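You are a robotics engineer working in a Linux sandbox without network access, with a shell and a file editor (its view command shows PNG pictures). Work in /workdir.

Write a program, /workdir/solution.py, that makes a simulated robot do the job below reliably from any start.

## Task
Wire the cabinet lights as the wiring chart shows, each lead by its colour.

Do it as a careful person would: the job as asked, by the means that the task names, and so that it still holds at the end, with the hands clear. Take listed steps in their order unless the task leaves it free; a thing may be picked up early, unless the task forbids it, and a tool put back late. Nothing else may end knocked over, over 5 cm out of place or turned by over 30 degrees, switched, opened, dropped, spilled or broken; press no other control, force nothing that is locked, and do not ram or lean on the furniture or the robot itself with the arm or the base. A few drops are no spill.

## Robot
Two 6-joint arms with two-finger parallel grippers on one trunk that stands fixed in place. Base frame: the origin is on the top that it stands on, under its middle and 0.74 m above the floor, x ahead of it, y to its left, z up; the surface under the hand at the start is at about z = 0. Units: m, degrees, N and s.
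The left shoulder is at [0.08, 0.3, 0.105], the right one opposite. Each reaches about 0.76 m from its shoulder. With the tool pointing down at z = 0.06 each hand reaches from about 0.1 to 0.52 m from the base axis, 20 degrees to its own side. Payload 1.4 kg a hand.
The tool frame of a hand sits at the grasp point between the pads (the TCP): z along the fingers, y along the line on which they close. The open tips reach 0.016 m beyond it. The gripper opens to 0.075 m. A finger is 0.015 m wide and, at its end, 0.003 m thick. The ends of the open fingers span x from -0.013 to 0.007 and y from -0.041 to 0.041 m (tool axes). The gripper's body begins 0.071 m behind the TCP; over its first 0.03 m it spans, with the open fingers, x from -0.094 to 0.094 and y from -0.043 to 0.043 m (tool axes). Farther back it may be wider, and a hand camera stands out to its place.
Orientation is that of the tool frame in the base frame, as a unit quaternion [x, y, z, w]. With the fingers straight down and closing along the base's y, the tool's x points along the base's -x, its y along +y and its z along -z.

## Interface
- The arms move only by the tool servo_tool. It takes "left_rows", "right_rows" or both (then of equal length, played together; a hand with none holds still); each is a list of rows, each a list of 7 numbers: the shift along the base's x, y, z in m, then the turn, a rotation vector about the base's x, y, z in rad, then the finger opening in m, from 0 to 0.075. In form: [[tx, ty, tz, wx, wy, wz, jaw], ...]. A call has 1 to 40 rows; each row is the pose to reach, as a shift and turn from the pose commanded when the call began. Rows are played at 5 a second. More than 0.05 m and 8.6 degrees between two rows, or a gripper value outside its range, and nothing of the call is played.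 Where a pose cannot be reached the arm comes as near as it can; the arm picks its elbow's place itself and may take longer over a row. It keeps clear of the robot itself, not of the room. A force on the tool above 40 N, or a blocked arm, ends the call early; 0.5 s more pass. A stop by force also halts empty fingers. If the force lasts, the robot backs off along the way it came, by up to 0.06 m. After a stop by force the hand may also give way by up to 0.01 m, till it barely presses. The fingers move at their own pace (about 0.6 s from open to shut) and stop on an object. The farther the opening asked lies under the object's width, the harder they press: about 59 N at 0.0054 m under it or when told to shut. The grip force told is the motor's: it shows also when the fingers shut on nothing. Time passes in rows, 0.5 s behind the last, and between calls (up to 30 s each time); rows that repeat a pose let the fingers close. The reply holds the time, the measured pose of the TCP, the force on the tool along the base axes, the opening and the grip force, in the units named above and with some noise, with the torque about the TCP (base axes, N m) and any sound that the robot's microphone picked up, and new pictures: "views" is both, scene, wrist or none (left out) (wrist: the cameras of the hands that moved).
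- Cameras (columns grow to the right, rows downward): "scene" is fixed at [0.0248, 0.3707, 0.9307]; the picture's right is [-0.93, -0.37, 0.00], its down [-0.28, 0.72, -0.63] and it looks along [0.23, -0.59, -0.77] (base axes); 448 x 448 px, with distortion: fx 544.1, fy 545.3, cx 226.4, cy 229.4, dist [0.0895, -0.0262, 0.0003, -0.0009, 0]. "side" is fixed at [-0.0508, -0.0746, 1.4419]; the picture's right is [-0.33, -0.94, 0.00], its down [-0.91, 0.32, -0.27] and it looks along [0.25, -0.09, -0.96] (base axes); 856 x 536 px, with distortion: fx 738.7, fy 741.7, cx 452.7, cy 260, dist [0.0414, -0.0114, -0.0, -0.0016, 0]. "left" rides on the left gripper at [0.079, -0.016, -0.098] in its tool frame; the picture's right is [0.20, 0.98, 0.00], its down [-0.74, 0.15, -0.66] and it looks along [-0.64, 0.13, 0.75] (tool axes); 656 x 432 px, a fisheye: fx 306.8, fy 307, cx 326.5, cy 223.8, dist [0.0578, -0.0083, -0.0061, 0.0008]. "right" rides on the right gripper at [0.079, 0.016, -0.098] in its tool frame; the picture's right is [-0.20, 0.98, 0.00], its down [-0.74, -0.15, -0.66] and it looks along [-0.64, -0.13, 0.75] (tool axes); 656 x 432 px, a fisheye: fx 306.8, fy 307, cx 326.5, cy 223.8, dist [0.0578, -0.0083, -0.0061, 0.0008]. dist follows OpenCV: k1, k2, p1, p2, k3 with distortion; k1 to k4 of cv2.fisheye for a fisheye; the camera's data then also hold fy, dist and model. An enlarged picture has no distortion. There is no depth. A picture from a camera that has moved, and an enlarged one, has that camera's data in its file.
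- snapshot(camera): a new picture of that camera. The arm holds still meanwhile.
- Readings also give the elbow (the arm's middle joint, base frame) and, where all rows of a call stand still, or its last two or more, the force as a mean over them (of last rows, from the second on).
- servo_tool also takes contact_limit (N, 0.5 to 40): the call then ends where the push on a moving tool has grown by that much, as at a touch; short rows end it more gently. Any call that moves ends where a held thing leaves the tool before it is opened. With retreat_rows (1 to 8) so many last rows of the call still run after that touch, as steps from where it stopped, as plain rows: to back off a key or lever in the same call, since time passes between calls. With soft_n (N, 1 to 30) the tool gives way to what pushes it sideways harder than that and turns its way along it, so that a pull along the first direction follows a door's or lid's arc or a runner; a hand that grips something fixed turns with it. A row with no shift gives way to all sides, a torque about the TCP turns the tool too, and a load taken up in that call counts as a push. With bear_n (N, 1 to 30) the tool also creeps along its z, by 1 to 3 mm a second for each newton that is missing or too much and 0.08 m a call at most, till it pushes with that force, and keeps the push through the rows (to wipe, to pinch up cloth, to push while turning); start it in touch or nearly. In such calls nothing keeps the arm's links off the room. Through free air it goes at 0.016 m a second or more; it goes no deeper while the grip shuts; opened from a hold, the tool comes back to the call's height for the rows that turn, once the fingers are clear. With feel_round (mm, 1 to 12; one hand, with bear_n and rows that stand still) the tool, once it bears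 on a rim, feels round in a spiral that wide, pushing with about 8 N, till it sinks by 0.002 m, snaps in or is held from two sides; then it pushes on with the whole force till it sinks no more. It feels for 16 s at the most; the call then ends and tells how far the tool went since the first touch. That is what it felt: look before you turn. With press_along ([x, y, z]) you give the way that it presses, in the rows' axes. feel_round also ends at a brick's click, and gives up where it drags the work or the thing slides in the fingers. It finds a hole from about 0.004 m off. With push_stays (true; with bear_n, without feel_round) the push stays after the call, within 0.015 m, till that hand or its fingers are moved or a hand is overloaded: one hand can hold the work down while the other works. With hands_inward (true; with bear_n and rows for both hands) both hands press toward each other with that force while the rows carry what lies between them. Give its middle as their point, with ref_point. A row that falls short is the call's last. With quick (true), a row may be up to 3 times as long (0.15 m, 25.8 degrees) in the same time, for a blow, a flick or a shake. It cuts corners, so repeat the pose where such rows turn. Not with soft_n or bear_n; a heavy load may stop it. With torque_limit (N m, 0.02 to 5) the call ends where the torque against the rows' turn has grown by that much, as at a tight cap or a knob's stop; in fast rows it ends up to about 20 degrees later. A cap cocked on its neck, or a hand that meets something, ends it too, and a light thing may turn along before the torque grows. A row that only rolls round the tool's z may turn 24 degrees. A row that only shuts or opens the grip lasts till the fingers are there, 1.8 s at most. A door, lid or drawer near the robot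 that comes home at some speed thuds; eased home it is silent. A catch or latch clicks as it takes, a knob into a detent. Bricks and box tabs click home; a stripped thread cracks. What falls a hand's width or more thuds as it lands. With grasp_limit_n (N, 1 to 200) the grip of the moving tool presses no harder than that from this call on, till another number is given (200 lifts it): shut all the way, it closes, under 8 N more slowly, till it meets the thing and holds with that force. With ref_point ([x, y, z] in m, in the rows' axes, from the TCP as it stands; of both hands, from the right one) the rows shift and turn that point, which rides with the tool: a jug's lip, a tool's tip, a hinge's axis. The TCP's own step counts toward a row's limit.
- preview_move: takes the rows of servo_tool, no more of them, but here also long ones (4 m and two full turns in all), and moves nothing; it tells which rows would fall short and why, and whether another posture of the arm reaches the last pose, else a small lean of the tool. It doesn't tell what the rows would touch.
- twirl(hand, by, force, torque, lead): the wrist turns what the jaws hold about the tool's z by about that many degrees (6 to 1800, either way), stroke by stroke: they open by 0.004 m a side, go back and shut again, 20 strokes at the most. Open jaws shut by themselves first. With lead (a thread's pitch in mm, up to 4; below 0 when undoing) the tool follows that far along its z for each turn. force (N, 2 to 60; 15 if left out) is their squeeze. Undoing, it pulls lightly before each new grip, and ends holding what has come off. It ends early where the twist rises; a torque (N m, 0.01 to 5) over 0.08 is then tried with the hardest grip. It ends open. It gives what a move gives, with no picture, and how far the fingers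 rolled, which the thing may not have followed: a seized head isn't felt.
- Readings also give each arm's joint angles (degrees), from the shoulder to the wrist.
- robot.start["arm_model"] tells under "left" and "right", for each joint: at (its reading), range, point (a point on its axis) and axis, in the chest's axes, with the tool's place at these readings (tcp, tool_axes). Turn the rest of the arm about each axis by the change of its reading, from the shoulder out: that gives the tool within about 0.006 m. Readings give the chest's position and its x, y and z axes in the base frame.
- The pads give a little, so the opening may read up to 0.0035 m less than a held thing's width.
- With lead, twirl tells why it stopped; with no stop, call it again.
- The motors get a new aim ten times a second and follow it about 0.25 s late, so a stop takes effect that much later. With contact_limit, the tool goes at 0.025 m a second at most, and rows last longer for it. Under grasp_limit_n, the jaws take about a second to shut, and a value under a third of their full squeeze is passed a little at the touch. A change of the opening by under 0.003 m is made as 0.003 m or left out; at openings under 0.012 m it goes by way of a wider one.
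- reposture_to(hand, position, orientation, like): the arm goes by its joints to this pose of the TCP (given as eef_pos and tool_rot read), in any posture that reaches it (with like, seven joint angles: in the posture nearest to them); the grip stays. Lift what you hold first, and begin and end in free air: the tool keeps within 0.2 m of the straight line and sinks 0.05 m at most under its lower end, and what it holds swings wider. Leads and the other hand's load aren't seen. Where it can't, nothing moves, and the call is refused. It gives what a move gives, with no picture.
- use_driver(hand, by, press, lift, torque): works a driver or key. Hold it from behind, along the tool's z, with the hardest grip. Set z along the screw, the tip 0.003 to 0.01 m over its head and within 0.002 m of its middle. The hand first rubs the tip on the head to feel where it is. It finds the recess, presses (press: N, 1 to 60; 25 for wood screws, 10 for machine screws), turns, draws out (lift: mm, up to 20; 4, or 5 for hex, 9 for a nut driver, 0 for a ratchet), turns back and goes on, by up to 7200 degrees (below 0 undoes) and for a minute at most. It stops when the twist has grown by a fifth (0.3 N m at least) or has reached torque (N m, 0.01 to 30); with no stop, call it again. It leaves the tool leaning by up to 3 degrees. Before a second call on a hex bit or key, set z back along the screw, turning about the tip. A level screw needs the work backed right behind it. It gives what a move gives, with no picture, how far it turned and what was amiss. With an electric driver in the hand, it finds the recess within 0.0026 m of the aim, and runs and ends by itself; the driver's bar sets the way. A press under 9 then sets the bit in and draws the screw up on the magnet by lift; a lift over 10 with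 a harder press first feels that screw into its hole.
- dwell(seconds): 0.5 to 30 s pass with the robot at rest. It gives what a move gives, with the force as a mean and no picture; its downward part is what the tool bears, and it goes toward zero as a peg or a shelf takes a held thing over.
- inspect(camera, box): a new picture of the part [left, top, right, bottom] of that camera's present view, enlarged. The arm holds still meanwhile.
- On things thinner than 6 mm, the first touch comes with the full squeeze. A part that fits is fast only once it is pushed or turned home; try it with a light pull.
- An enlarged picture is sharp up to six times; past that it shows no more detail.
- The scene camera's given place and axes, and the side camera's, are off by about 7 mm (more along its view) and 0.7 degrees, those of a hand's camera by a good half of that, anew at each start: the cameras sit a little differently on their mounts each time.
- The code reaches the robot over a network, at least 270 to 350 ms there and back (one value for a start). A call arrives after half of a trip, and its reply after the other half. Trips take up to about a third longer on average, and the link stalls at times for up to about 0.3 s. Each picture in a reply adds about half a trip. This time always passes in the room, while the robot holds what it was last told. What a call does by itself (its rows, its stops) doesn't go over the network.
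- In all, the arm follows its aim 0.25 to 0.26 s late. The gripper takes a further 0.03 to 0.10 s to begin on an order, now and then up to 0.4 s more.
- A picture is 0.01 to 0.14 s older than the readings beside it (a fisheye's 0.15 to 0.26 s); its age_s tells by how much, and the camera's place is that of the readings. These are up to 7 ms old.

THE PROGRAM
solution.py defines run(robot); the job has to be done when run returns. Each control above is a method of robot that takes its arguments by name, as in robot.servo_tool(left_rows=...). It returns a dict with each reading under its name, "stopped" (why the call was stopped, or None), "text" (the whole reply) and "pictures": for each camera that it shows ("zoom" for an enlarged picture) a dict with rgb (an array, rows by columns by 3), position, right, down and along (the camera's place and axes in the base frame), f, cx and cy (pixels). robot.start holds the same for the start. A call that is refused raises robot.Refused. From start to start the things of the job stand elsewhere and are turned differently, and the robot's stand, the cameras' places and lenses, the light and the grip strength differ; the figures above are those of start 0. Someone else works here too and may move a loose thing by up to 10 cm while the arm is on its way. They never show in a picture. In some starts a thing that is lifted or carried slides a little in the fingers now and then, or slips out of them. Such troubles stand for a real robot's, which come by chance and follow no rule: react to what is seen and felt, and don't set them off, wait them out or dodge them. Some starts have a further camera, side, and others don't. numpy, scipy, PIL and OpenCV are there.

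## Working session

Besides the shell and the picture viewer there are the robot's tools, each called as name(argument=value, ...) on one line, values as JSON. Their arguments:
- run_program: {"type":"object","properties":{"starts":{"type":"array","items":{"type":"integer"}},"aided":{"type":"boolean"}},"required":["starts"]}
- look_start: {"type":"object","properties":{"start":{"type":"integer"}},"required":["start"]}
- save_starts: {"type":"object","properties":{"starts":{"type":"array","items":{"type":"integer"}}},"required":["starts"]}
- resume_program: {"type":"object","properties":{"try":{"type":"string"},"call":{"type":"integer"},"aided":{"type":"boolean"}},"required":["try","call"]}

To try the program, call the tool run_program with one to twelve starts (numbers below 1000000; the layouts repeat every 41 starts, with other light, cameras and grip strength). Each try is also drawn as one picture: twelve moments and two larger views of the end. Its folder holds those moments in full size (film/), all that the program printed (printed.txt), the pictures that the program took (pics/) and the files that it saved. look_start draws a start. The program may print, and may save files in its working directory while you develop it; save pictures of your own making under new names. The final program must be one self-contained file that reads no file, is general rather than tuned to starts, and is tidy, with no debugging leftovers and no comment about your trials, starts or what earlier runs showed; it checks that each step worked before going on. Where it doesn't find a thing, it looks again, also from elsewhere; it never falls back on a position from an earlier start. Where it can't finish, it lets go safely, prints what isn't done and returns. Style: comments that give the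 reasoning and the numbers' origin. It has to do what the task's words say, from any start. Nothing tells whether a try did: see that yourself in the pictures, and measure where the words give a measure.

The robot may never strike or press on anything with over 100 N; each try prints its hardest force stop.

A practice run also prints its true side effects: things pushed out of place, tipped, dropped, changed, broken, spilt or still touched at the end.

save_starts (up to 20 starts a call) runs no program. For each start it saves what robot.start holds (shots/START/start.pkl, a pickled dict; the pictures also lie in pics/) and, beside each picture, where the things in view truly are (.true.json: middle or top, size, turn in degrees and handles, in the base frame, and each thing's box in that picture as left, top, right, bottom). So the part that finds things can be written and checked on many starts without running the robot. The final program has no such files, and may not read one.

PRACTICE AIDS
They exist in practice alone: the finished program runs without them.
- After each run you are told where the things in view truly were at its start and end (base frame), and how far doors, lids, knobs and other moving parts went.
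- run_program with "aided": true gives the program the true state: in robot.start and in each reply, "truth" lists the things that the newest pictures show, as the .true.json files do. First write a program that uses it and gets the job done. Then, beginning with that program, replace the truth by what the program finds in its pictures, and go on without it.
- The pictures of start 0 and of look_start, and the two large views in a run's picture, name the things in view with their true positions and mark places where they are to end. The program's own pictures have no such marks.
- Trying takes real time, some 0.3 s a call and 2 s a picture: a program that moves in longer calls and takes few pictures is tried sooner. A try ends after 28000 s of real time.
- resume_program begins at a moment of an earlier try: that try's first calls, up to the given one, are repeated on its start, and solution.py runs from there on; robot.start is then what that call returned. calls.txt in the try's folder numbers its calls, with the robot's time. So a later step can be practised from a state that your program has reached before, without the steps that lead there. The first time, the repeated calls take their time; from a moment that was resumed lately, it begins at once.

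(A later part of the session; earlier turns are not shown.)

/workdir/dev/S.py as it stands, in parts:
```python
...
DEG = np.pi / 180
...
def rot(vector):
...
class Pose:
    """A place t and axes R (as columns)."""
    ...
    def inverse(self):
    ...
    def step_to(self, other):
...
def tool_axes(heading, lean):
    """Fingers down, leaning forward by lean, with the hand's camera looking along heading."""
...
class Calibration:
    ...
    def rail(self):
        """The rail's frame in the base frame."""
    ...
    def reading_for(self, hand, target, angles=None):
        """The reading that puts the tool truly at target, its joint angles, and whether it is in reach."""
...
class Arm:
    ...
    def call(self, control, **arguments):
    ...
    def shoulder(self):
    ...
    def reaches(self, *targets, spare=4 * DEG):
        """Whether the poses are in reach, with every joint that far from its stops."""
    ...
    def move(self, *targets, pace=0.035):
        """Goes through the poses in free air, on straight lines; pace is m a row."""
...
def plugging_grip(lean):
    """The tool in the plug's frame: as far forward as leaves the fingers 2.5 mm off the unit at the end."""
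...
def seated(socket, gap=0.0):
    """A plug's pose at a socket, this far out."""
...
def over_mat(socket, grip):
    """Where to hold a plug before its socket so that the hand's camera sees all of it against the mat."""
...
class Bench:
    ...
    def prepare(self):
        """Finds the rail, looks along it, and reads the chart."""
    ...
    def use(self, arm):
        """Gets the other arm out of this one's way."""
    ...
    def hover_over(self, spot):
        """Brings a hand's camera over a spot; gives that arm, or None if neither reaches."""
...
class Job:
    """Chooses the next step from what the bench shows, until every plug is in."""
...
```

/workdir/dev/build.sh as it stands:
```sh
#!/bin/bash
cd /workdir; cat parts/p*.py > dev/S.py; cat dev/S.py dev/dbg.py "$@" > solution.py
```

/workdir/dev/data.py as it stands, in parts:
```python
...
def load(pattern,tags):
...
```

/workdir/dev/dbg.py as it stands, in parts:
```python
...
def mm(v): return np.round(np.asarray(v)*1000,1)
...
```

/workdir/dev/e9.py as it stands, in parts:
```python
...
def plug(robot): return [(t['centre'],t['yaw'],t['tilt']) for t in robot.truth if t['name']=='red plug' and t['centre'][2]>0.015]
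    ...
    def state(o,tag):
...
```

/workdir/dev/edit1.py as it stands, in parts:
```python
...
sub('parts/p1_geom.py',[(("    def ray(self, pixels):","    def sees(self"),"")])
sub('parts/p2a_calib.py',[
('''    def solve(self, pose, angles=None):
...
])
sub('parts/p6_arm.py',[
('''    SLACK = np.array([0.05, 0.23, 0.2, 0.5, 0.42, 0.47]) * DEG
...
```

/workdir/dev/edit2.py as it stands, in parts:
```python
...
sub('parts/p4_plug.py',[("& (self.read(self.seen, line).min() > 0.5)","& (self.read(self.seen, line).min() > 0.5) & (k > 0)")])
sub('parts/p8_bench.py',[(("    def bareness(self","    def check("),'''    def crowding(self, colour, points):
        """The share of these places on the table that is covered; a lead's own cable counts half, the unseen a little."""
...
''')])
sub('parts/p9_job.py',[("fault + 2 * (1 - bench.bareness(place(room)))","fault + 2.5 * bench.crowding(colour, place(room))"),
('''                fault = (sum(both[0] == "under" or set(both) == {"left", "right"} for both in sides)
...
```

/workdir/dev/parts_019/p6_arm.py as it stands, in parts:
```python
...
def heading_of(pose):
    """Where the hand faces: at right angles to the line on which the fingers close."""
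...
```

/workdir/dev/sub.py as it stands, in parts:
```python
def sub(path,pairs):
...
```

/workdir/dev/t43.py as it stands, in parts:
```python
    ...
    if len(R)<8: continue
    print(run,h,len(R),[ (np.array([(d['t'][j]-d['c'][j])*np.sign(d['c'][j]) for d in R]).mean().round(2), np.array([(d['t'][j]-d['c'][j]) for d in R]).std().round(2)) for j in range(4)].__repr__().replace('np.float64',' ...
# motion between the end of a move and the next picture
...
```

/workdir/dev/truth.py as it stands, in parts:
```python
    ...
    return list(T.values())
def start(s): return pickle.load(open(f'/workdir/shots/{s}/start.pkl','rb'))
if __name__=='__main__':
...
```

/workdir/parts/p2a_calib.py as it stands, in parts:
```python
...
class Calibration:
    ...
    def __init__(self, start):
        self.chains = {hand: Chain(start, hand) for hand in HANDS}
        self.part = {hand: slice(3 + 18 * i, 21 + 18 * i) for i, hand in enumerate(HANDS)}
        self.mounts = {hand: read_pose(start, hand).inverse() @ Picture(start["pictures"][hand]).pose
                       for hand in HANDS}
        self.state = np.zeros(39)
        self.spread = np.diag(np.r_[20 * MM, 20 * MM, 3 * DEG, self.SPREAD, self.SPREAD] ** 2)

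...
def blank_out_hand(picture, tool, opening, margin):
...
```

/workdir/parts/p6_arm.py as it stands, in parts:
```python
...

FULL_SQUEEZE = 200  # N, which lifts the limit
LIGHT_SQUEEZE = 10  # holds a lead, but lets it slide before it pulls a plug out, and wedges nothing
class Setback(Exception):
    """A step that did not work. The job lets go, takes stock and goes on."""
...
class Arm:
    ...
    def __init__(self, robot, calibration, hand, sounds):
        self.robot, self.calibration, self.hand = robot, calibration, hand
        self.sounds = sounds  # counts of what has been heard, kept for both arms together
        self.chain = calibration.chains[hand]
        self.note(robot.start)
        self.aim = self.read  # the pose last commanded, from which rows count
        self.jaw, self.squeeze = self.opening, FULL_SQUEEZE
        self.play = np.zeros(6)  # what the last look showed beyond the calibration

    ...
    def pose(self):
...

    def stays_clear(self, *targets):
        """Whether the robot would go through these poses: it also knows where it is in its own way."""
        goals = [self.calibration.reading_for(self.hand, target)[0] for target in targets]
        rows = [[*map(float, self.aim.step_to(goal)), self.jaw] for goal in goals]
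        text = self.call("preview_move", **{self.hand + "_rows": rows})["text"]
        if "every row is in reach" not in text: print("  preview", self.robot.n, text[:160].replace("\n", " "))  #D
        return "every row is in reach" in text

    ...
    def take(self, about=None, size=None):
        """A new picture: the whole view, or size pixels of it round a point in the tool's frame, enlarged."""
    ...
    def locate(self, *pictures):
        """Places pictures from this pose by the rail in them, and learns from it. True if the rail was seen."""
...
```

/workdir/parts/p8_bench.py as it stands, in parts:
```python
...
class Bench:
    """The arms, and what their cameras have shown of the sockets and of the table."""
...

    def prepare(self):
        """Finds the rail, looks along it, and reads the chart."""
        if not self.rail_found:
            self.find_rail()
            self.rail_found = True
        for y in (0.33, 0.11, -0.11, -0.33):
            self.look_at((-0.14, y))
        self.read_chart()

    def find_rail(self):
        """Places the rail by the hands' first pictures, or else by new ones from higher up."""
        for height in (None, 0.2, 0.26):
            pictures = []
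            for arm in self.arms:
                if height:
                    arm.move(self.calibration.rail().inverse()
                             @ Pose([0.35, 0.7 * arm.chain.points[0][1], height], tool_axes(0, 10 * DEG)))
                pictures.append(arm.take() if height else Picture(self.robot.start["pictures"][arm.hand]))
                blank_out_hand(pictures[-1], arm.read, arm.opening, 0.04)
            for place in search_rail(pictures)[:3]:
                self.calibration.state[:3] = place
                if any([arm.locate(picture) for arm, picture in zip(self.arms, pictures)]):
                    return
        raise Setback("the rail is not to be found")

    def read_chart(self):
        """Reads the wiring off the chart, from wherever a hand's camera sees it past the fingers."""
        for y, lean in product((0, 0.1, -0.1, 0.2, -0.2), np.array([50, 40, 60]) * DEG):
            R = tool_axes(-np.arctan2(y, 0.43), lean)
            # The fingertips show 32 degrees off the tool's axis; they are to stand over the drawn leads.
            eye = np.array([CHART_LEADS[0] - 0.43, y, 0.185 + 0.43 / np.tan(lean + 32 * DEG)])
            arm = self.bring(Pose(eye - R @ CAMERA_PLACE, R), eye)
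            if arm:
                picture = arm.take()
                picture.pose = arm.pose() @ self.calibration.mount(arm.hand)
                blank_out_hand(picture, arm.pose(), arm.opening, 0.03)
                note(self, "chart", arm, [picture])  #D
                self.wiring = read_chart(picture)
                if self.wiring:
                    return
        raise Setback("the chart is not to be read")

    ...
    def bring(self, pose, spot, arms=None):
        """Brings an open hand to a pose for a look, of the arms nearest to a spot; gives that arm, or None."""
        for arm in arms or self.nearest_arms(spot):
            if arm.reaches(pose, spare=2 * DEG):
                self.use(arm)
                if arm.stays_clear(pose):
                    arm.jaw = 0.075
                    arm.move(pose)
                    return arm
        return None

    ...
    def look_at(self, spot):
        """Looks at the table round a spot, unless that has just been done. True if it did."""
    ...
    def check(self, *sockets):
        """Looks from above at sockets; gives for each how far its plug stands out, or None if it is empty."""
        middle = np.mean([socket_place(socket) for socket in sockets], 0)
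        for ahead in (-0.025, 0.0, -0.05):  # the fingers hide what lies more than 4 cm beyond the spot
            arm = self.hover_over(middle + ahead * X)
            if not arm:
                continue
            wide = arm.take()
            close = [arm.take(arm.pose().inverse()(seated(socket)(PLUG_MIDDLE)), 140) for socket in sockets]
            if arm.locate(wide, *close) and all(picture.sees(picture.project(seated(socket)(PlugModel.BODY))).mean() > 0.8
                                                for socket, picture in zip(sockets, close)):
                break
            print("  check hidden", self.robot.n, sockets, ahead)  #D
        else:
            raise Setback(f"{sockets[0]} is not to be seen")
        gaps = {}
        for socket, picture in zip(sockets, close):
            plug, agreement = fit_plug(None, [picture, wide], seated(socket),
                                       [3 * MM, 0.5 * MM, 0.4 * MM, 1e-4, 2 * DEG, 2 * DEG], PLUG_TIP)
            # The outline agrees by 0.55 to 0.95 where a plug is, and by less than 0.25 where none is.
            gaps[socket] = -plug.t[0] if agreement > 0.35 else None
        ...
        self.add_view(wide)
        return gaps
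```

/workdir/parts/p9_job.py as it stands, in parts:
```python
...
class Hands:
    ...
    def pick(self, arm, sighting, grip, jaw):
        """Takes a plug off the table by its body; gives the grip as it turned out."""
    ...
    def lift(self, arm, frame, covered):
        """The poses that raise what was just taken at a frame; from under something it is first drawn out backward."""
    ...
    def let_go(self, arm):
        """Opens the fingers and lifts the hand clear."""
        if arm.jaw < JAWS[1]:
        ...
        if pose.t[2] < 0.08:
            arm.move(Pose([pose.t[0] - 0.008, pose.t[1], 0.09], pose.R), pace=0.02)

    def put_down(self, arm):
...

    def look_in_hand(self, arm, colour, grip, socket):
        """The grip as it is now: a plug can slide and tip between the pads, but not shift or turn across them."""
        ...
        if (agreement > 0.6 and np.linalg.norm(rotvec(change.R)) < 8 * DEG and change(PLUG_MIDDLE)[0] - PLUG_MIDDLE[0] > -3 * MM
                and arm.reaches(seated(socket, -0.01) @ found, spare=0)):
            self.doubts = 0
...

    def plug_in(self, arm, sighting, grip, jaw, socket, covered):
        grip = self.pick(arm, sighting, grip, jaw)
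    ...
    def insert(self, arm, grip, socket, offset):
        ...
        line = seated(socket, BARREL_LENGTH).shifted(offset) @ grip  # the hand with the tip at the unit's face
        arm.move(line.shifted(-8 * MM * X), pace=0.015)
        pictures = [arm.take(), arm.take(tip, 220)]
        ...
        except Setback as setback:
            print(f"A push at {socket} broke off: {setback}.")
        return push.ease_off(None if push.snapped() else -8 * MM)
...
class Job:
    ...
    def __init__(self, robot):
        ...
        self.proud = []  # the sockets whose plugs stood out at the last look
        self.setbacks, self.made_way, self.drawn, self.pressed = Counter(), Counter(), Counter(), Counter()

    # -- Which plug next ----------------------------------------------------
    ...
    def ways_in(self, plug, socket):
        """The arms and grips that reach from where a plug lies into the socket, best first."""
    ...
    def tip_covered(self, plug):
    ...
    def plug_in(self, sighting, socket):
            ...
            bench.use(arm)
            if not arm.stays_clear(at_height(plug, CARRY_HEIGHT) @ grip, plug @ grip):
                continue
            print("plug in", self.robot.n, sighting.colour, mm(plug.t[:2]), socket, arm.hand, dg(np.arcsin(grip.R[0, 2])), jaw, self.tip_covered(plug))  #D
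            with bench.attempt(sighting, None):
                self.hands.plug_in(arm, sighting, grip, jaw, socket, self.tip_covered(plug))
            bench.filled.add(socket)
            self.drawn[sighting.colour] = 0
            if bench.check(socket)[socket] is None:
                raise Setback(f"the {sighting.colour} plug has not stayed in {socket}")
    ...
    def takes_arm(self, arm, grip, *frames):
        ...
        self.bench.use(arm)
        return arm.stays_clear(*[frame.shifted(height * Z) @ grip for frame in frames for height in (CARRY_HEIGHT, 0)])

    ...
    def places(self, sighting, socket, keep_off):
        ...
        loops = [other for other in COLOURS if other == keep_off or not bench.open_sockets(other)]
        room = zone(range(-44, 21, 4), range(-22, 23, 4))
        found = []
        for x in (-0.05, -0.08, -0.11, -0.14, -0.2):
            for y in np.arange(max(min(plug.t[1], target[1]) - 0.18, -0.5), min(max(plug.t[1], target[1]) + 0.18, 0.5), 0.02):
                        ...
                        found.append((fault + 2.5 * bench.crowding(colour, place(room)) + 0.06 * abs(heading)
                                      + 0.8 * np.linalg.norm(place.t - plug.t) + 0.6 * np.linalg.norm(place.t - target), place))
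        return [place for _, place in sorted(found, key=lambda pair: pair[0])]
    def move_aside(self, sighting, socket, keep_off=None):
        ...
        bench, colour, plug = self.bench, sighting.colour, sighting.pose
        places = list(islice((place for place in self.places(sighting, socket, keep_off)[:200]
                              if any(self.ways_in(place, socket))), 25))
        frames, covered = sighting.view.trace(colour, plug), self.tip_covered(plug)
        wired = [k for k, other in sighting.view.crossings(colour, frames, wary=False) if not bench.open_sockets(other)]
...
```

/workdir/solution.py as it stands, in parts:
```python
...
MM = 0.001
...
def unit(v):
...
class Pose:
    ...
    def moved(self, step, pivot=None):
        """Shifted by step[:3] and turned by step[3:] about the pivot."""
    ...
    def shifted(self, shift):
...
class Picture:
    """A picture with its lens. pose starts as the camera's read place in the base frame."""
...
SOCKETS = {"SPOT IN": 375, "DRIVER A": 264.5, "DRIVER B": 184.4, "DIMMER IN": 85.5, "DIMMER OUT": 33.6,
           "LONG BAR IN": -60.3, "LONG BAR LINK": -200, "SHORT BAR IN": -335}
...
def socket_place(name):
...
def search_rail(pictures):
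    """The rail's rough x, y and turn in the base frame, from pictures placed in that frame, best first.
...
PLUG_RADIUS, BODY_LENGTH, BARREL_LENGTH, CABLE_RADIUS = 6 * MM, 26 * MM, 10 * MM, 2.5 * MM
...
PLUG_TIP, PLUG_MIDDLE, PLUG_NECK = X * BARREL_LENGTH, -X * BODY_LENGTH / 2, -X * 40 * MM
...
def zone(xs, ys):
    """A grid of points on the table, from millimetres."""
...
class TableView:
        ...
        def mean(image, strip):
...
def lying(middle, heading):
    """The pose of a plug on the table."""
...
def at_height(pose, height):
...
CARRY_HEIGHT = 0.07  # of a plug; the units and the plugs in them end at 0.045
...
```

```bash
cd /workdir && grep -E "^(plugs|  costs|  clutter|  preview|aside|draw|  crossed)" runs/022_start18/out.txt | sed -E 's/ +/ /g; s/np.float64//g' | cut -c1-170 | head -48; python dev/t32.py 5 320 022_start18:1-250:survey,pinch,check,wide
```

```text
 costs [('black', 2, False), ('grey', 1, False), ('red', 2, False), ('white', 3, False)]
plugs 20 grey [(0.97, -83.0, 23.0, 12), (0.94, -99.0, 121.0, 9)]
 clutter [0.0, 0.0]
 costs [('black', 1, False), ('grey', 0, False), ('red', 2, False), ('white', 3, False)]
plugs 57 grey [(0.73, -114.0, 66.0, -75)]
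 crossed grey [(7, 'red'), (8, 'red'), (9, 'red')] 48
draw 61 grey [-111.9 58.3] crossed 9 hold 14 0.028 left to [-150.2 201.3] 0.0
 costs [('black', 1, True), ('grey', 0, False), ('red', 2, False), ('white', 2, False)]
plugs 73 grey [(0.84, -136.0, 131.0, -78)]
 crossed grey [(7, 'black'), (7, 'red'), (8, 'red'), (9, 'red'), (42, 'black'), (43, 'black')] 48
draw 74 grey [-136. 131.] crossed 9 hold 12 0.028 left to [-169.1 264.7] 0.0
 costs [('black', 0, True), ('grey', 0, True), ('red', 2, False), ('white', 2, False)]
plugs 85 grey [(0.89, -151.0, 199.0, -75)]
 crossed black [(3, 'grey'), (4, 'grey'), (4, 'red'), (5, 'grey'), (5, 'red'), (6, 'grey'), (13, 'red')] 20
draw 86 black [-140.5 253. ] crossed 6 hold 11 0.028 left to [-239.8 189.3] 0.0
 costs [('black', 1, False), ('grey', 0, True), ('red', 2, False), ('white', 2, False)]
plugs 97 grey [(0.89, -194.0, 167.0, -84)]
 crossed grey [(5, 'black'), (6, 'black'), (6, 'red'), (7, 'black'), (7, 'red'), (8, 'black'), (8, 'red'), (9, 'black'), (10, 'black'), (11, 'black')] 48
draw 98 grey [-193.9 166.7] crossed 11 hold 14 0.028 left to [-209.4 323.9] 0.0
 costs [('black', 1, False), ('grey', 0, True), ('red', 2, False), ('white', 2, False)]
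plugs 108 grey [(0.81, -195.0, 167.0, -87)]
 clutter [0.01, 0.01]
 costs [('black', 2, True), ('red', 2, False), ('white', 0, False)]
plugs 142 white [(1.0, -140.0, -368.0, -3), (0.99, -138.0, -267.0, 0)]
 clutter [0.0, 0.0]
 costs [('black', 2, True), ('red', 0, False), ('white', 0, False)]
plugs 181 white [(1.0, -168.0, -236.0, -84)]
 clutter [0.0, 0.0]
 costs [('black', 2, True), ('red', 0, False)]
plugs 216 red [(1.0, -54.0, 166.0, -54), (1.0, -123.0, 96.0, -60)]
 clutter [0.0, 0.0]
aside 217 red None [-123.1 95.6] hold 6 0.028 left -0.0 to 0 [-67. 80.] -0.0 False
 costs [('black', 2, True), ('red', 0, False)]
plugs 229 red [(1.0, -71.0, 60.0, -42), (0.98, -48.0, 167.0, -54)]
 clutter [0.05, 0.05]
aside 230 red None [-71. 59.9] hold 12 0.028 left -0.0 to 0 [-37. 100.] -0.0 False
 costs [('black', 2, True), ('red', 0, False)]
plugs 242 red [(1.0, -41.0, 97.0, -12), (1.0, -36.0, 166.0, -51)]
 clutter [0.0, 0.01]
aside 243 red None [-40.6 96.6] hold 2 0.028 left -0.0 to 0 [-97. 80.] -0.0 False
 costs [('black', 2, True), ('red', 0, False)]
plugs 258 red [(1.0, -101.0, 73.0, -39), (1.0, -34.0, 167.0, -45)]
 clutter [0.0, 0.0]
aside 259 red None [-101.3 73.2] hold 2 0.028 left -0.0 to 0 [-37. 80.] -0.0 False
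 costs [('black', 2, True), ('red', 0, False)]
plugs 270 red [(1.0, -39.0, 72.0, -27), (1.0, -35.0, 170.0, -51)]
 clutter [0.03, 0.04]
aside 271 red None [-38.7 72.1] hold 10 0.028 left -0.0 to 0 [-37. 120.] -0.0 False
28
```

View /workdir/dev/m.png

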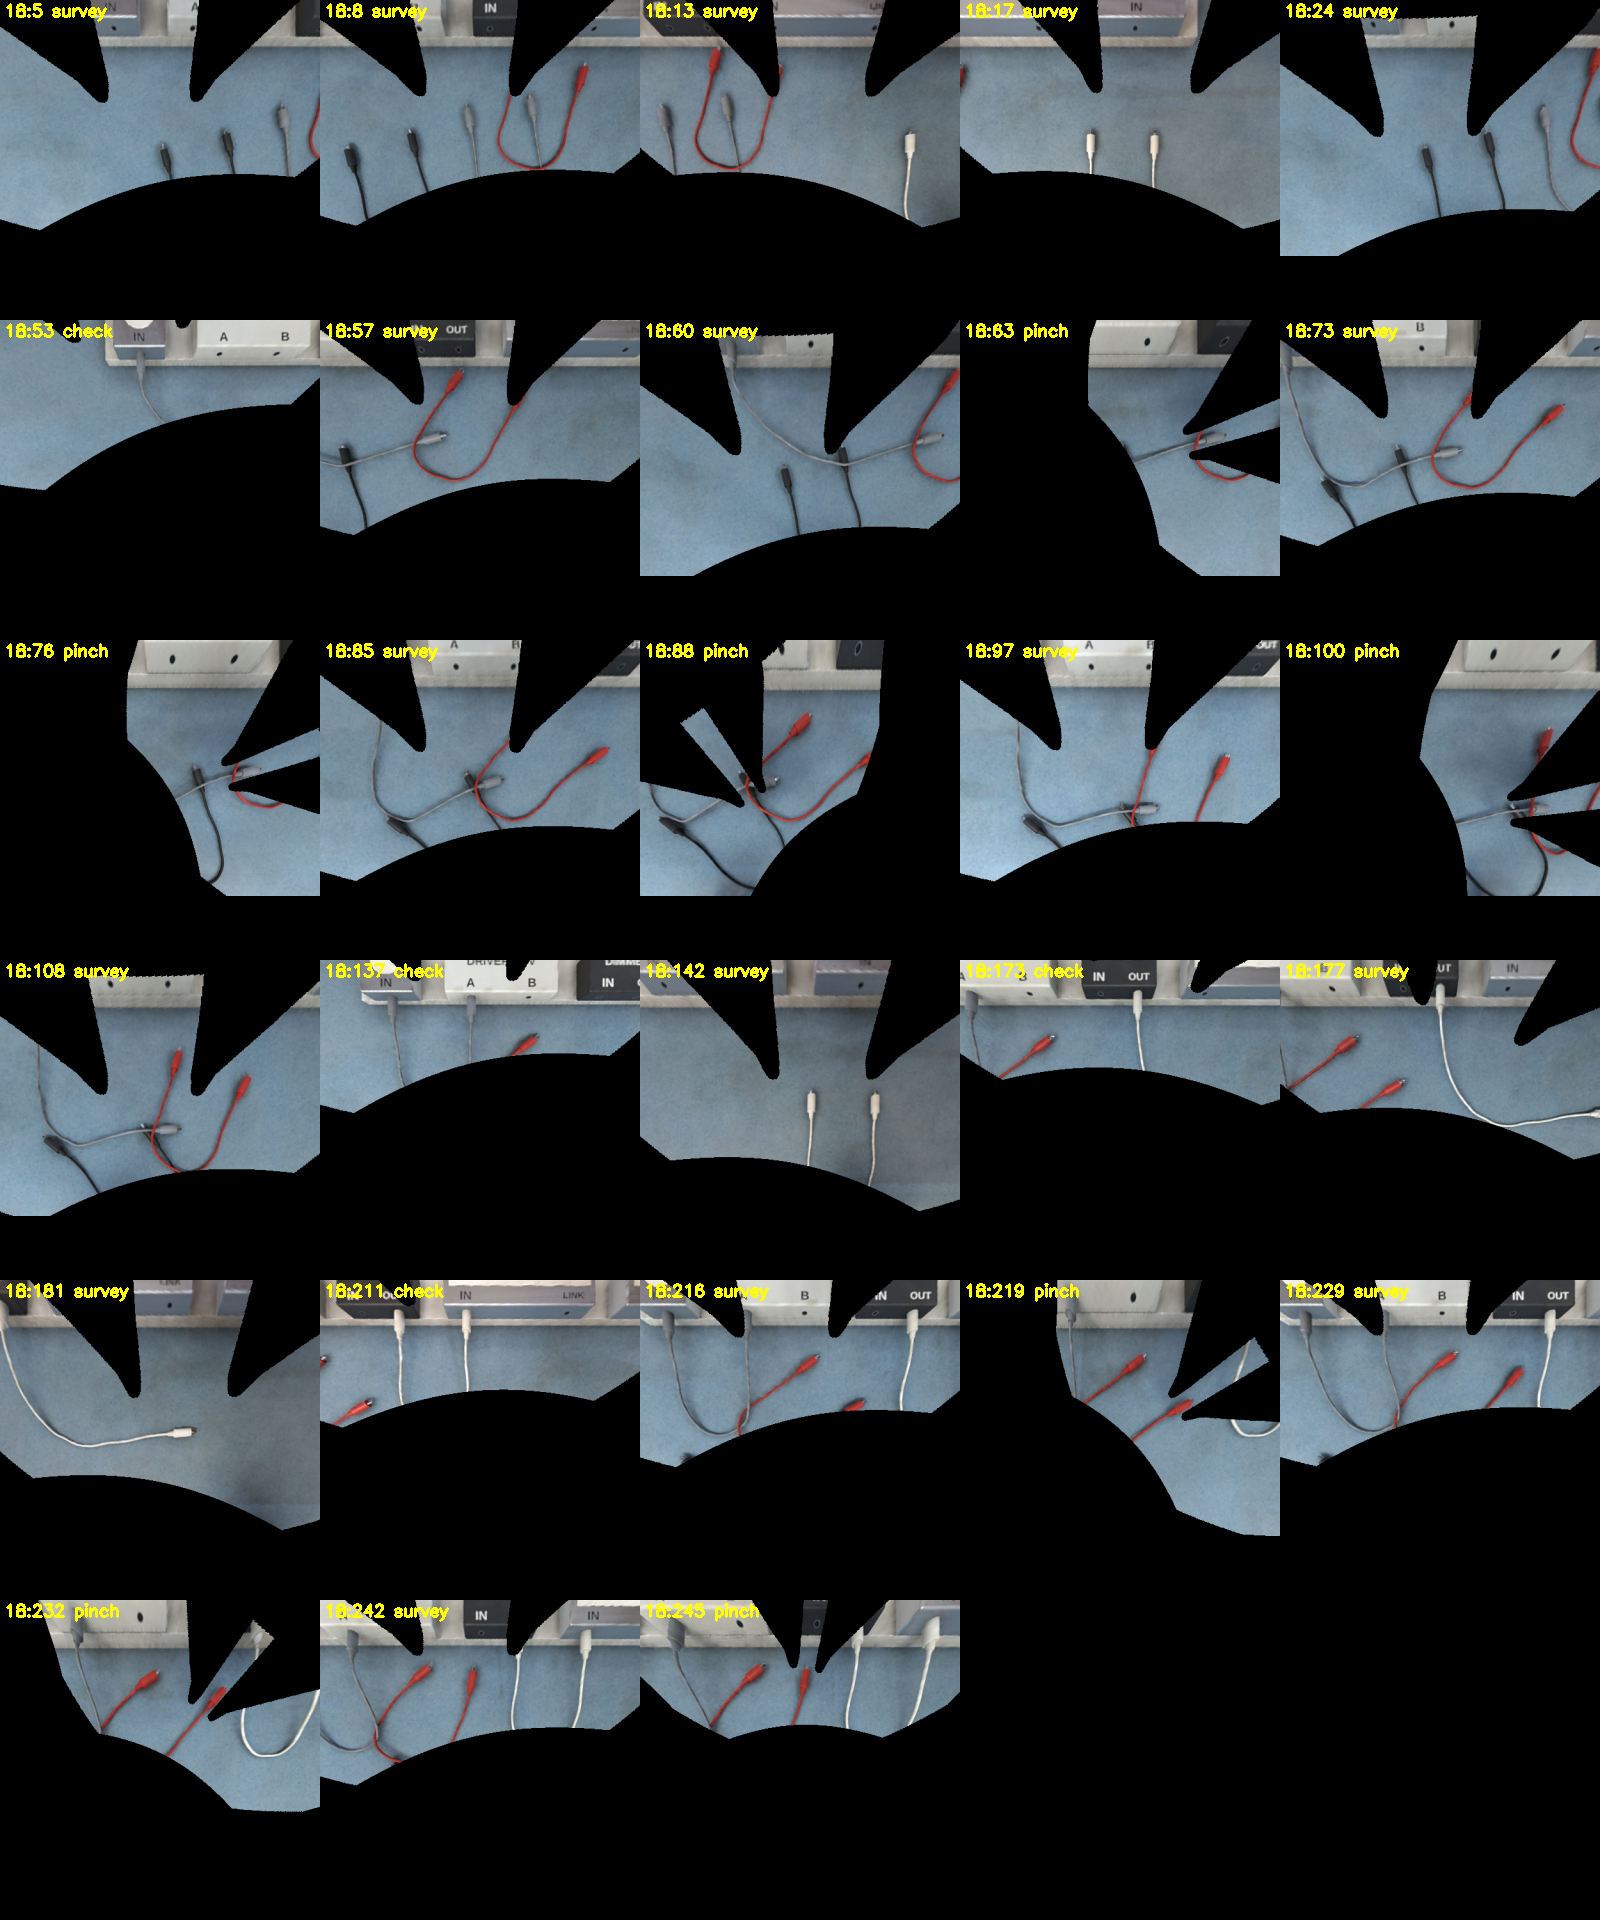

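```bash
cd /workdir && cp -r parts dev/parts_022 && cat dev/sub.py | head -20 && cat > dev/e11.py <<'E'
def run2(robot):
    job=Job(robot); b=job.bench; b.prepare()
    print('state',b.calibration.state[:3],[mm(a.shoulder()) for a in b.arms])
    L,R=b.arms
    def probe(arm):
        for roll in (0,12,24,36,48):
            out=[]
            for lean in (10,16,22,30,36,45):
                grip=Pose(np.zeros(3),rot(X*roll*DEG))@plugging_grip(lean*DEG); s='SPOT IN'
                poses=[seated(s,-0.01)@grip,over_mat(s,plugging_grip(lean*DEG))@grip]
                w=''
                for p in poses:
                    if not arm.reaches(p,spare=2*DEG): w+='x'; continue
                    goal=b.calibration.reading_for(arm.hand,p)[0]
                    t=arm.call('preview_move',**{arm.hand+'_rows':[[*map(float,arm.aim.step_to(goal)),0.012]]})['text']
                    w+='O' if 'every row' in t else '['+('body' if 'body' in t else 'arm' if 'other arm' in t else t[:90])+t.split('short by')[-1][:6]+']'
                out.append(f'{lean}:{w}')
            print(arm.hand,'roll',roll,' '.join(out))
    b.use(R); b.hover_over(np.array([-0.1,0.15,0])); b.use(R)
    probe(R)
    L.move(b.calibration.rail().inverse()@Pose([0.2,0.5,0.2],tool_axes(55*DEG,5*DEG)))
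    print('left turned out'); probe(R)
    b.working=[R]; b.use(L); probe(L)
    sys_out.write(''.join(l for l in open('out.txt') if 0))
import sys; sys_out=sys.stdout
E
bash dev/build.sh dev/e11.py
```

```text
def sub(path,pairs):
    s=open(path).read()
    for a,b in pairs:
        if isinstance(a,tuple):
            i=s.index(a[0]); j=s.index(a[1],i) if a[1] else len(s); s=s[:i]+b+s[j:]
        else:
            assert s.count(a)==1,(path,a,s.count(a)); s=s.replace(a,b)
    open(path,'w').write(s)
```

run_program(starts=[9])

```text
start 9: the program ran to its end; ended at 9 s after 5 calls; force stops 0; side effects: none; picture: runs/023_start9/film.png
truly, at the start (base frame, m): grey lead middle [0.185, -0.033, 0.003]; grey plug middle [0.232, 0.07, 0.006], turned -50.0 degrees; grey plug middle [0.295, -0.007, 0.006], turned -50.0 degrees; black lead middle [0.171, 0.036, 0.002]; black plug middle [0.21, 0.141, 0.006], turned -47.0 degrees; black plug middle [0.278, 0.068, 0.006], turned -47.0 degrees; white lead middle [0.442, -0.366, 0.002]; white plug middle [0.443, -0.253, 0.006], turned -26.0 degrees; white plug middle [0.532, -0.298, 0.006], turned -27.0 degrees; red lead middle [0.302, -0.223, 0.002]; red plug middle [0.35, -0.121, 0.006], turned -52.0 degrees; red plug middle [0.412, -0.2, 0.006], turned -52.0 degrees; pine offcut middle [0.233, 0.488, 0.01], turned -47.0 degrees; wiring chart middle [0.568, 0.147, 0.133], turned -48.0 degrees
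truly, at the end (base frame, m): grey lead middle [0.185, -0.033, 0.003]; grey plug middle [0.232, 0.07, 0.006], turned -50.0 degrees; grey plug middle [0.295, -0.007, 0.006], turned -50.0 degrees; black lead middle [0.171, 0.036, 0.002]; black plug middle [0.21, 0.141, 0.006], turned -47.0 degrees; black plug middle [0.278, 0.068, 0.006], turned -47.0 degrees; white lead middle [0.442, -0.366, 0.002]; white plug middle [0.443, -0.253, 0.006], turned -26.0 degrees; white plug middle [0.532, -0.298, 0.006], turned -27.0 degrees; red lead middle [0.302, -0.223, 0.002]; red plug middle [0.35, -0.121, 0.006], turned -52.0 degrees; red plug middle [0.412, -0.2, 0.006], turned -52.0 degrees; pine offcut middle [0.233, 0.488, 0.01], turned -47.0 degrees
Traceback (most recent call last):
  File "solution.py", line 1954, in run
    try: run2(robot)
         ~~~~^^^^^^^
  File "solution.py", line 1959, in run2
    job=Job(robot); b=job.bench; b.prepare()
                                 ~~~~~~~~~^^
  File "solution.py", line 1175, in prepare
    self.look_at((-0.14, y))
    ~~~~~~~~~~~~^^^^^^^^^^^^
  File "solution.py", line 1265, in look_at
    note(self, "survey", arm, [picture])  #D
    ^^^^
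NameError: name 'note' is not defined. Did you mean: 'None'?
real 15 cpu 3
```

```bash
cd /workdir && bash dev/build.sh dev/full.py dev/e11.py
```

```text
(no output)
```

run_program(starts=[9], aided=true)

```text
start 9: the program ran to its end; ended at 97 s after 151 calls; force stops 0; side effects: none; picture: runs/024_start9/film.png
truly, at the start (base frame, m): grey lead middle [0.185, -0.033, 0.003]; grey plug middle [0.232, 0.07, 0.006], turned -50.0 degrees; grey plug middle [0.295, -0.007, 0.006], turned -50.0 degrees; black lead middle [0.171, 0.036, 0.002]; black plug middle [0.21, 0.141, 0.006], turned -47.0 degrees; black plug middle [0.278, 0.068, 0.006], turned -47.0 degrees; white lead middle [0.442, -0.366, 0.002]; white plug middle [0.443, -0.253, 0.006], turned -26.0 degrees; white plug middle [0.532, -0.298, 0.006], turned -27.0 degrees; red lead middle [0.302, -0.223, 0.002]; red plug middle [0.35, -0.121, 0.006], turned -52.0 degrees; red plug middle [0.412, -0.2, 0.006], turned -52.0 degrees; pine offcut middle [0.233, 0.488, 0.01], turned -47.0 degrees; wiring chart middle [0.568, 0.147, 0.133], turned -48.0 degrees
truly, at the end (base frame, m): grey lead middle [0.185, -0.033, 0.003]; grey plug middle [0.232, 0.07, 0.006], turned -50.0 degrees; grey plug middle [0.295, -0.007, 0.006], turned -50.0 degrees; black lead middle [0.171, 0.036, 0.002]; black plug middle [0.21, 0.141, 0.006], turned -47.0 degrees; black plug middle [0.278, 0.068, 0.006], turned -47.0 degrees; white lead middle [0.442, -0.366, 0.002]; white plug middle [0.443, -0.253, 0.006], turned -26.0 degrees; white plug middle [0.532, -0.298, 0.006], turned -27.0 degrees; red lead middle [0.302, -0.223, 0.002]; red plug middle [0.35, -0.121, 0.006], turned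 -52.0 degrees; red plug middle [0.412, -0.2, 0.006], turned -52.0 degrees; pine offcut middle [0.233, 0.488, 0.01], turned -47.0 degrees
real 148 cpu 8
```

```bash
cd /workdir && cat runs/024_start9/out.txt | cut -c1-260
```

```text
  chart [-0.48 -0.47 -1.17 -1.21  0.14  0.13 -0.79 -0.75] [-0.1  -0.1  -0.05 -0.06 -0.06 -0.06  0.68  0.61] [ 167  113   74   25   -1  -48 -120 -190]
state [0.39746635 0.01875043 0.82939595] [array([-20.5, 438.9,  64.2]), array([-463.1,   33.7,   64.2])]
right roll 0 10:xx 16:x[body 0.05 ] 22:x[body 0.048] 30:[arm 0.047][body 0.168] 36:[arm 0.047][body 0.164] 45:[body 0.047][body 0.15 ]
right roll 12 10:x[body 0.049] 16:x[body 0.047] 22:[arm 0.03 ][body 0.044] 30:[arm 0.03 ][body 0.151] 36:[arm 0.03 ][body 0.154] 45:[arm 0.03 ][body 0.137]
right roll 24 10:x[body 0.047] 16:[arm 0.011][body 0.045] 22:[arm 0.014][body 0.042] 30:[arm 0.015][body 0.132] 36:[arm 0.015][body 0.142] 45:[arm 0.017][body 0.125]
right roll 36 10:O[body 0.046] 16:O[body 0.044] 22:O[body 0.04 ] 30:O[body 0.114] 36:O[body 0.13 ] 45:O[body 0.114]
right roll 48 10:O[body 0.041] 16:O[body 0.041] 22:O[body 0.037] 30:O[body 0.099] 36:O[body 0.119] 45:O[body 0.106]
left turned out
right roll 0 10:xx 16:x[body 0.05 ] 22:x[body 0.048] 30:[arm 0.033][body 0.168] 36:[arm 0.032][body 0.164] 45:[body 0.047][body 0.15 ]
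right roll 12 10:x[body 0.049] 16:x[body 0.047] 22:[arm 0.017][body 0.044] 30:[arm 0.017][body 0.151] 36:[arm 0.018][body 0.154] 45:[arm 0.018][body 0.137]
right roll 24 10:x[body 0.047] 16:[arm 0.006][body 0.045] 22:[arm 0.006][body 0.042] 30:[arm 0.008][body 0.132] 36:[arm 0.008][body 0.142] 45:[arm 0.009][body 0.125]
right roll 36 10:O[body 0.046] 16:O[body 0.044] 22:O[body 0.04 ] 30:O[body 0.114] 36:O[body 0.13 ] 45:O[body 0.114]
right roll 48 10:O[body 0.041] 16:O[body 0.041] 22:O[body 0.037] 30:O[body 0.099] 36:O[body 0.119] 45:O[body 0.106]
left roll 0 10:[body 0.079]x 16:[body 0.081]x 22:[body 0.084]x 30:xx 36:xx 45:xx
left roll 12 10:[body 0.074]x 16:[body 0.073]x 22:[body 0.075]x 30:[body 0.081]x 36:xx 45:xx
left roll 24 10:[body 0.07 ][body 0.156] 16:[body 0.07 ]x 22:[body 0.072]x 30:[body 0.078]x 36:[body 0.084]x 45:xx
left roll 36 10:[body 0.067][left hand would fall short: row 1 (row 1: joint 4 at its end (1 is at the shoulder); short 0.173] 16:[body 0.069][left hand would fall short: row 1 (row 1: joint 4 at its end (1 is at the shoulder); short 0.179] 22:[body 0.071]x 30
left roll 48 10:[body 0.065]x 16:xx 22:xx 30:xx 36:xx 45:xx
```

```bash
cd /workdir && cat > dev/edit3.py <<'E'
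from sub import sub
P='/workdir/parts/'
sub(P+'p2a_calib.py',[("""        self.state = np.zeros(39)
        self.spread =""","""        self.begin(np.zeros(3))

    def begin(self, place):
        \"\"\"Starts afresh, with the rail about at this x, y and turn.\"\"\"
        self.state = np.r_[place, np.zeros(36)]
        self.spread =""")])
sub(P+'p6_arm.py',[("self.jaw, self.squeeze = self.opening, FULL_SQUEEZE","self.jaw, self.squeeze = WIDE_OPEN, FULL_SQUEEZE"),
("FULL_SQUEEZE = 200","WIDE_OPEN = 0.075\nFULL_SQUEEZE = 200")])
sub(P+'p8_bench.py',[("arm.jaw = 0.075","arm.jaw = WIDE_OPEN"),
(("    def prepare(self):","    def read_chart"),'''    def prepare(self):
        """Finds the rail, looks over the table before it, and reads the chart."""
        if not self.rail_found:
            self.find_rail()
            self.rail_found = True
        for k, y in enumerate((0.33, 0.11, -0.11, -0.33)):
            for x in (-0.13, -0.24)[::(-1) ** k]:
                self.look_at((x, y))
        self.read_chart()

    def find_rail(self):
        """Places the rail where both hands' cameras agree on it: one alone may be fooled by a small part of it."""
        for outlook in (None, (0.35, 0.21, 0.2), (0.28, 0.18, 0.22), (0.33, 0.27, 0.24)):
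            pictures = []
            for arm in self.arms:
                if outlook:
                    place = np.array(outlook) * [1, np.sign(arm.chain.points[0][1]), 1]
                    arm.move(self.calibration.rail().inverse() @ Pose(place, tool_axes(0, 10 * DEG)))
                pictures.append(arm.take() if outlook else Picture(self.robot.start["pictures"][arm.hand]))
                blank_out_hand(pictures[-1], arm.read, arm.opening, 0.04)
            for place in search_rail(pictures)[:3]:
                self.calibration.begin(place)
                if all(arm.locate(picture) for arm, picture in zip(self.arms, pictures)):
                    return
        raise Setback("the rail is not to be found")

'''),
("""        for ahead in (-0.025, 0.0, -0.05):  # the fingers hide what lies more than 4 cm beyond the spot
            arm = self.hover_over(middle + ahead * X)
""","""        # The fingers hide what lies more than 4 cm beyond the spot.
        for ahead, inward in ((-0.025, 0), (0, 0), (-0.05, 0), (-0.025, 0.08), (-0.05, 0.14)):
            arm = self.hover_over(middle + ahead * X - inward * np.sign(middle[1]) * Y)
""")])
sub(P+'p9_job.py',[
("""            arm.move(Pose([pose.t[0] - 0.008, pose.t[1], 0.09], pose.R), pace=0.02)
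""","""            up = Z - pose.R[2, 1] * pose.R[:, 1]  # along the pads
            arm.move(pose.shifted(up / up[2] * (0.09 - pose.t[2]) - 8 * MM * X), pace=0.02)
"""),
("def look_in_hand(self, arm, colour, grip, socket):","def look_in_hand(self, arm, colour, grip, seat):"),
("arm.reaches(seated(socket, -0.01) @ found, spare=0)","arm.reaches(seat.shifted(0.01 * X) @ found, spare=0)"),
(("    def plug_in(self, arm, sighting, grip, jaw, socket, covered):","        arm.move(line.shifted(-8"),'''    def route(self, arm, grip, socket):
        """Where to look at a held plug, and its pose in the socket; None if the robot is in its own way.

        A round plug goes in at any roll, so beside the robot's body the hand can lean away from it.
        """
        readies = [over_mat(socket, grip).shifted(y * Y) for y in (0, -0.08, 0.08, -0.16, 0.16)]
        seats = [Pose(socket_place(socket), rot(X * roll * DEG)) for roll in (0, 36, -36)]
        ready = next((pose for pose in readies if arm.can_pass(at_height(pose, CARRY_HEIGHT) @ grip, pose @ grip)), None)
        seat = next((pose for pose in seats if arm.can_pass(*(pose.shifted(x * X) @ grip for x in (-0.02, 0.01)))), None)
        return ready and seat and (ready, seat)

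    def plug_in(self, arm, sighting, grip, jaw, route, covered):
        ready, seat = route
        grip = self.pick(arm, sighting, grip, jaw)
        arm.move(*self.lift(arm, sighting.pose, covered), at_height(ready, CARRY_HEIGHT) @ grip, pace=0.025)
        for offset in np.array([0 * Z, -Z, Z, Y, -Y]) * 1.2 * MM:  # in case the pictures mislead alike each time
            arm.move(ready @ grip, pace=0.015)
            grip = self.look_in_hand(arm, sighting.colour, grip, seat)
            if self.insert(arm, grip, seat.shifted(offset)):
                return self.let_go(arm)
        raise Setback(f"the {sighting.colour} plug does not go in")

    def insert(self, arm, grip, seat):
        """Pushes a held plug to its seat in a socket. True if it snapped home; otherwise it is drawn out again."""
        tip = grip.inverse()(PLUG_TIP)
        socket = min(SOCKETS, key=lambda name: abs(SOCKETS[name] * MM - seat.t[1]))  #D
        line = seat.shifted(-BARREL_LENGTH * X) @ grip  # the hand with the tip at the unit's face
'''),
('print(f"A push at {socket} broke off: {setback}.")','print(f"A push broke off: {setback}.")'),
("""            if not arm.stays_clear(at_height(plug, CARRY_HEIGHT) @ grip, plug @ grip):
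                continue
""","""            route = arm.can_pass(at_height(plug, CARRY_HEIGHT) @ grip, plug @ grip) and self.hands.route(arm, grip, socket)
            if not route:
                continue
"""),
("self.hands.plug_in(arm, sighting, grip, jaw, socket, self.tip_covered(plug))","self.hands.plug_in(arm, sighting, grip, jaw, route, self.tip_covered(plug))"),
("return arm.stays_clear(*[frame","return arm.can_pass(*[frame"),
("""        places = list(islice((place for place in self.places(sighting, socket, keep_off)[:200]
                              if any(self.ways_in(place, socket))), 25))
""","""
        def will_do(place):  # the stiff cable may take a plug part of the way back
            sprung = lying(place(PLUG_MIDDLE) + 0.03 * unit(plug.t - place.t), np.mean([heading_of(place), heading_of(plug)]))
            return any(self.ways_in(place, socket)) and (keep_off or any(self.ways_in(sprung, socket)))

        places = list(islice(filter(will_do, self.places(sighting, socket, keep_off)), 25))
        self.moved[colour] += not keep_off
"""),
("""                                      + 0.8 * np.linalg.norm(place.t - plug.t) + 0.6 * np.linalg.norm(place.t - target), place))""",
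"""                                      + 0.8 * np.linalg.norm(place.t - plug.t) + pull * np.linalg.norm(place.t - target), place))"""),
("""        room = zone(range(-44, 21, 4), range(-22, 23, 4))
""","""        room = zone(range(-44, 21, 4), range(-22, 23, 4))
        pull = 0.6 + 0.5 * self.moved[colour]  # each move that was not enough makes the next one bolder
"""),
("""        self.setbacks, self.made_way, self.drawn, self.pressed = Counter(), Counter(), Counter(), Counter()
""","""        self.setbacks, self.made_way, self.drawn, self.moved, self.pressed = (Counter() for _ in range(5))
"""),
("            self.drawn[sighting.colour] = 0\n","            self.drawn[sighting.colour] = self.moved[sighting.colour] = 0\n"),
])
sub(P+'p6_arm.py',[('''    def stays_clear(self, *targets):
        """Whether the robot would go through these poses: it also knows where it is in its own way."""
''','''    def can_pass(self, *targets):
        """Whether the robot would go through these poses: it also knows where it is in its own way."""
        if not self.reaches(*targets, spare=2 * DEG):
            return False
''')])
sub(P+'p8_bench.py',[("if arm.stays_clear(pose):","if arm.can_pass(pose):")])
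E
cd dev && python edit3.py && cd .. && bash dev/build.sh dev/full.py && python dev/names.py solution.py; cat > dev/t48.py <<'E'
from data import *
import sys,json,io,contextlib
class R:
    class Refused(Exception): pass
    n=0
    def __getattr__(s,k): raise KeyError(k)
old=pickle.load(open('/workdir/dev/rails.pkl','rb'))
for s in range(60):
    r=R(); r.start=pickle.load(open(f'/workdir/shots/{s}/start.pkl','rb'))
    b=Bench(r)
    try:
        with contextlib.redirect_stdout(io.StringIO()) as o: b.find_rail()
        st=b.calibration.state[:3]; print(s,st.round(2).tolist(),end='; ')
    except KeyError: print('\n',s,'MOVE',o.getvalue().replace('\n','').replace('UNSEEN 0',''))
E
cd dev && time python t48.py
```

```text
unused local pixels in pixel_motion
unused local angles in lathe
unused local hull in outline
unused local outside in outline
unused local inside in outline
unused local d in genexpr
unused local edge in crossings
unused local step in nudge
unused local shares in company
unused local radius in holds
unused globals ['Replay', 'brief', 'run']
unused methods/attrs ['__call__', '__getattr__', '__init__', '__matmul__']
unknown attrs []
0 [0.44, -0.28, 0.02]; 1 [0.45, 0.02, -0.0]; 2 [0.43, 0.01, -0.01]; 3 [0.43, 0.01, 0.01]; 4 [0.43, 0.02, 0.0]; 5 [0.44, 0.02, -0.04]; 6 [0.44, 0.02, -0.0]; 7 [0.38, -0.27, -0.01]; 8 [0.44, -0.27, -0.01]; 9 [0.41, 0.01, 0.81]; 10 [0.43, 0.02, -0.01]; 11 [0.43, 0.02, -0.0]; 12 [0.44, 0.02, -0.01]; 13 [0.44, 0.02, -0.01]; 14 [0.44, -0.28, -0.01]; 15 [0.44, -0.27, 0.02]; 16 [0.43, 0.02, -0.0]; 17 [0.43, 0.03, 0.0]; 18 [0.44, 0.01, 0.02]; 19 [0.43, 0.03, 0.01]; 20 [0.44, 0.02, -0.02]; 21 [0.44, 0.02, 0.01]; 22 [0.43, 0.03, 0.02]; 23 [0.43, 0.01, -0.01]; 24 [0.43, -0.23, -0.02]; 25 [0.44, 0.02, 0.01]; 26 [0.44, 0.02, 0.01]; 27 [0.44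, -0.28, -0.0]; 28 [0.44, 0.02, -0.01]; 29 [0.43, 0.02, 0.02]; 30 [0.45, -0.32, -0.01]; 31 [0.45, 0.02, -0.01]; 32 [0.43, -0.28, -0.02]; 33 [0.43, 0.02, -0.01]; 
 34 MOVE    left 0.32 3.5   left 0.22 5.0   left 0.22 11.4
35 [0.43, 0.02, -0.01]; 36 [0.43, 0.01, 0.0]; 37 [0.43, 0.02, -0.0]; 38 [0.44, 0.02, 0.0]; 39 [0.44, -0.22, 0.01]; 40 [0.39, -0.23, -0.01]; 41 [0.44, -0.28, 0.02]; 42 [0.45, 0.02, 0.0]; 43 [0.43, 0.01, -0.01]; 44 [0.43, 0.02, 0.01]; 45 [0.44, 0.02, 0.0]; 46 [0.45, 0.02, -0.04]; 47 [0.44, 0.02, -0.0]; 48 [0.38, -0.28, -0.01]; 49 [0.44, -0.28, 0.01]; 50 [0.41, 0.01, 0.81]; 51 [0.43, 0.02, -0.01]; 52 [0.42, 0.02, 0.0]; 53 [0.44, 0.02, -0.01]; 54 [0.44, 0.02, -0.02]; 55 [0.44, -0.28, -0.01]; 56 [0.44, -0.27, 0.02]; 57 [0.43, 0.02, -0.0]; 58 [0.43, 0.02, -0.01]; 59 [0.44, 0.01, 0.01]; 
real	1m13.168s
user	1m11.360s
sys	0m3.920s
```

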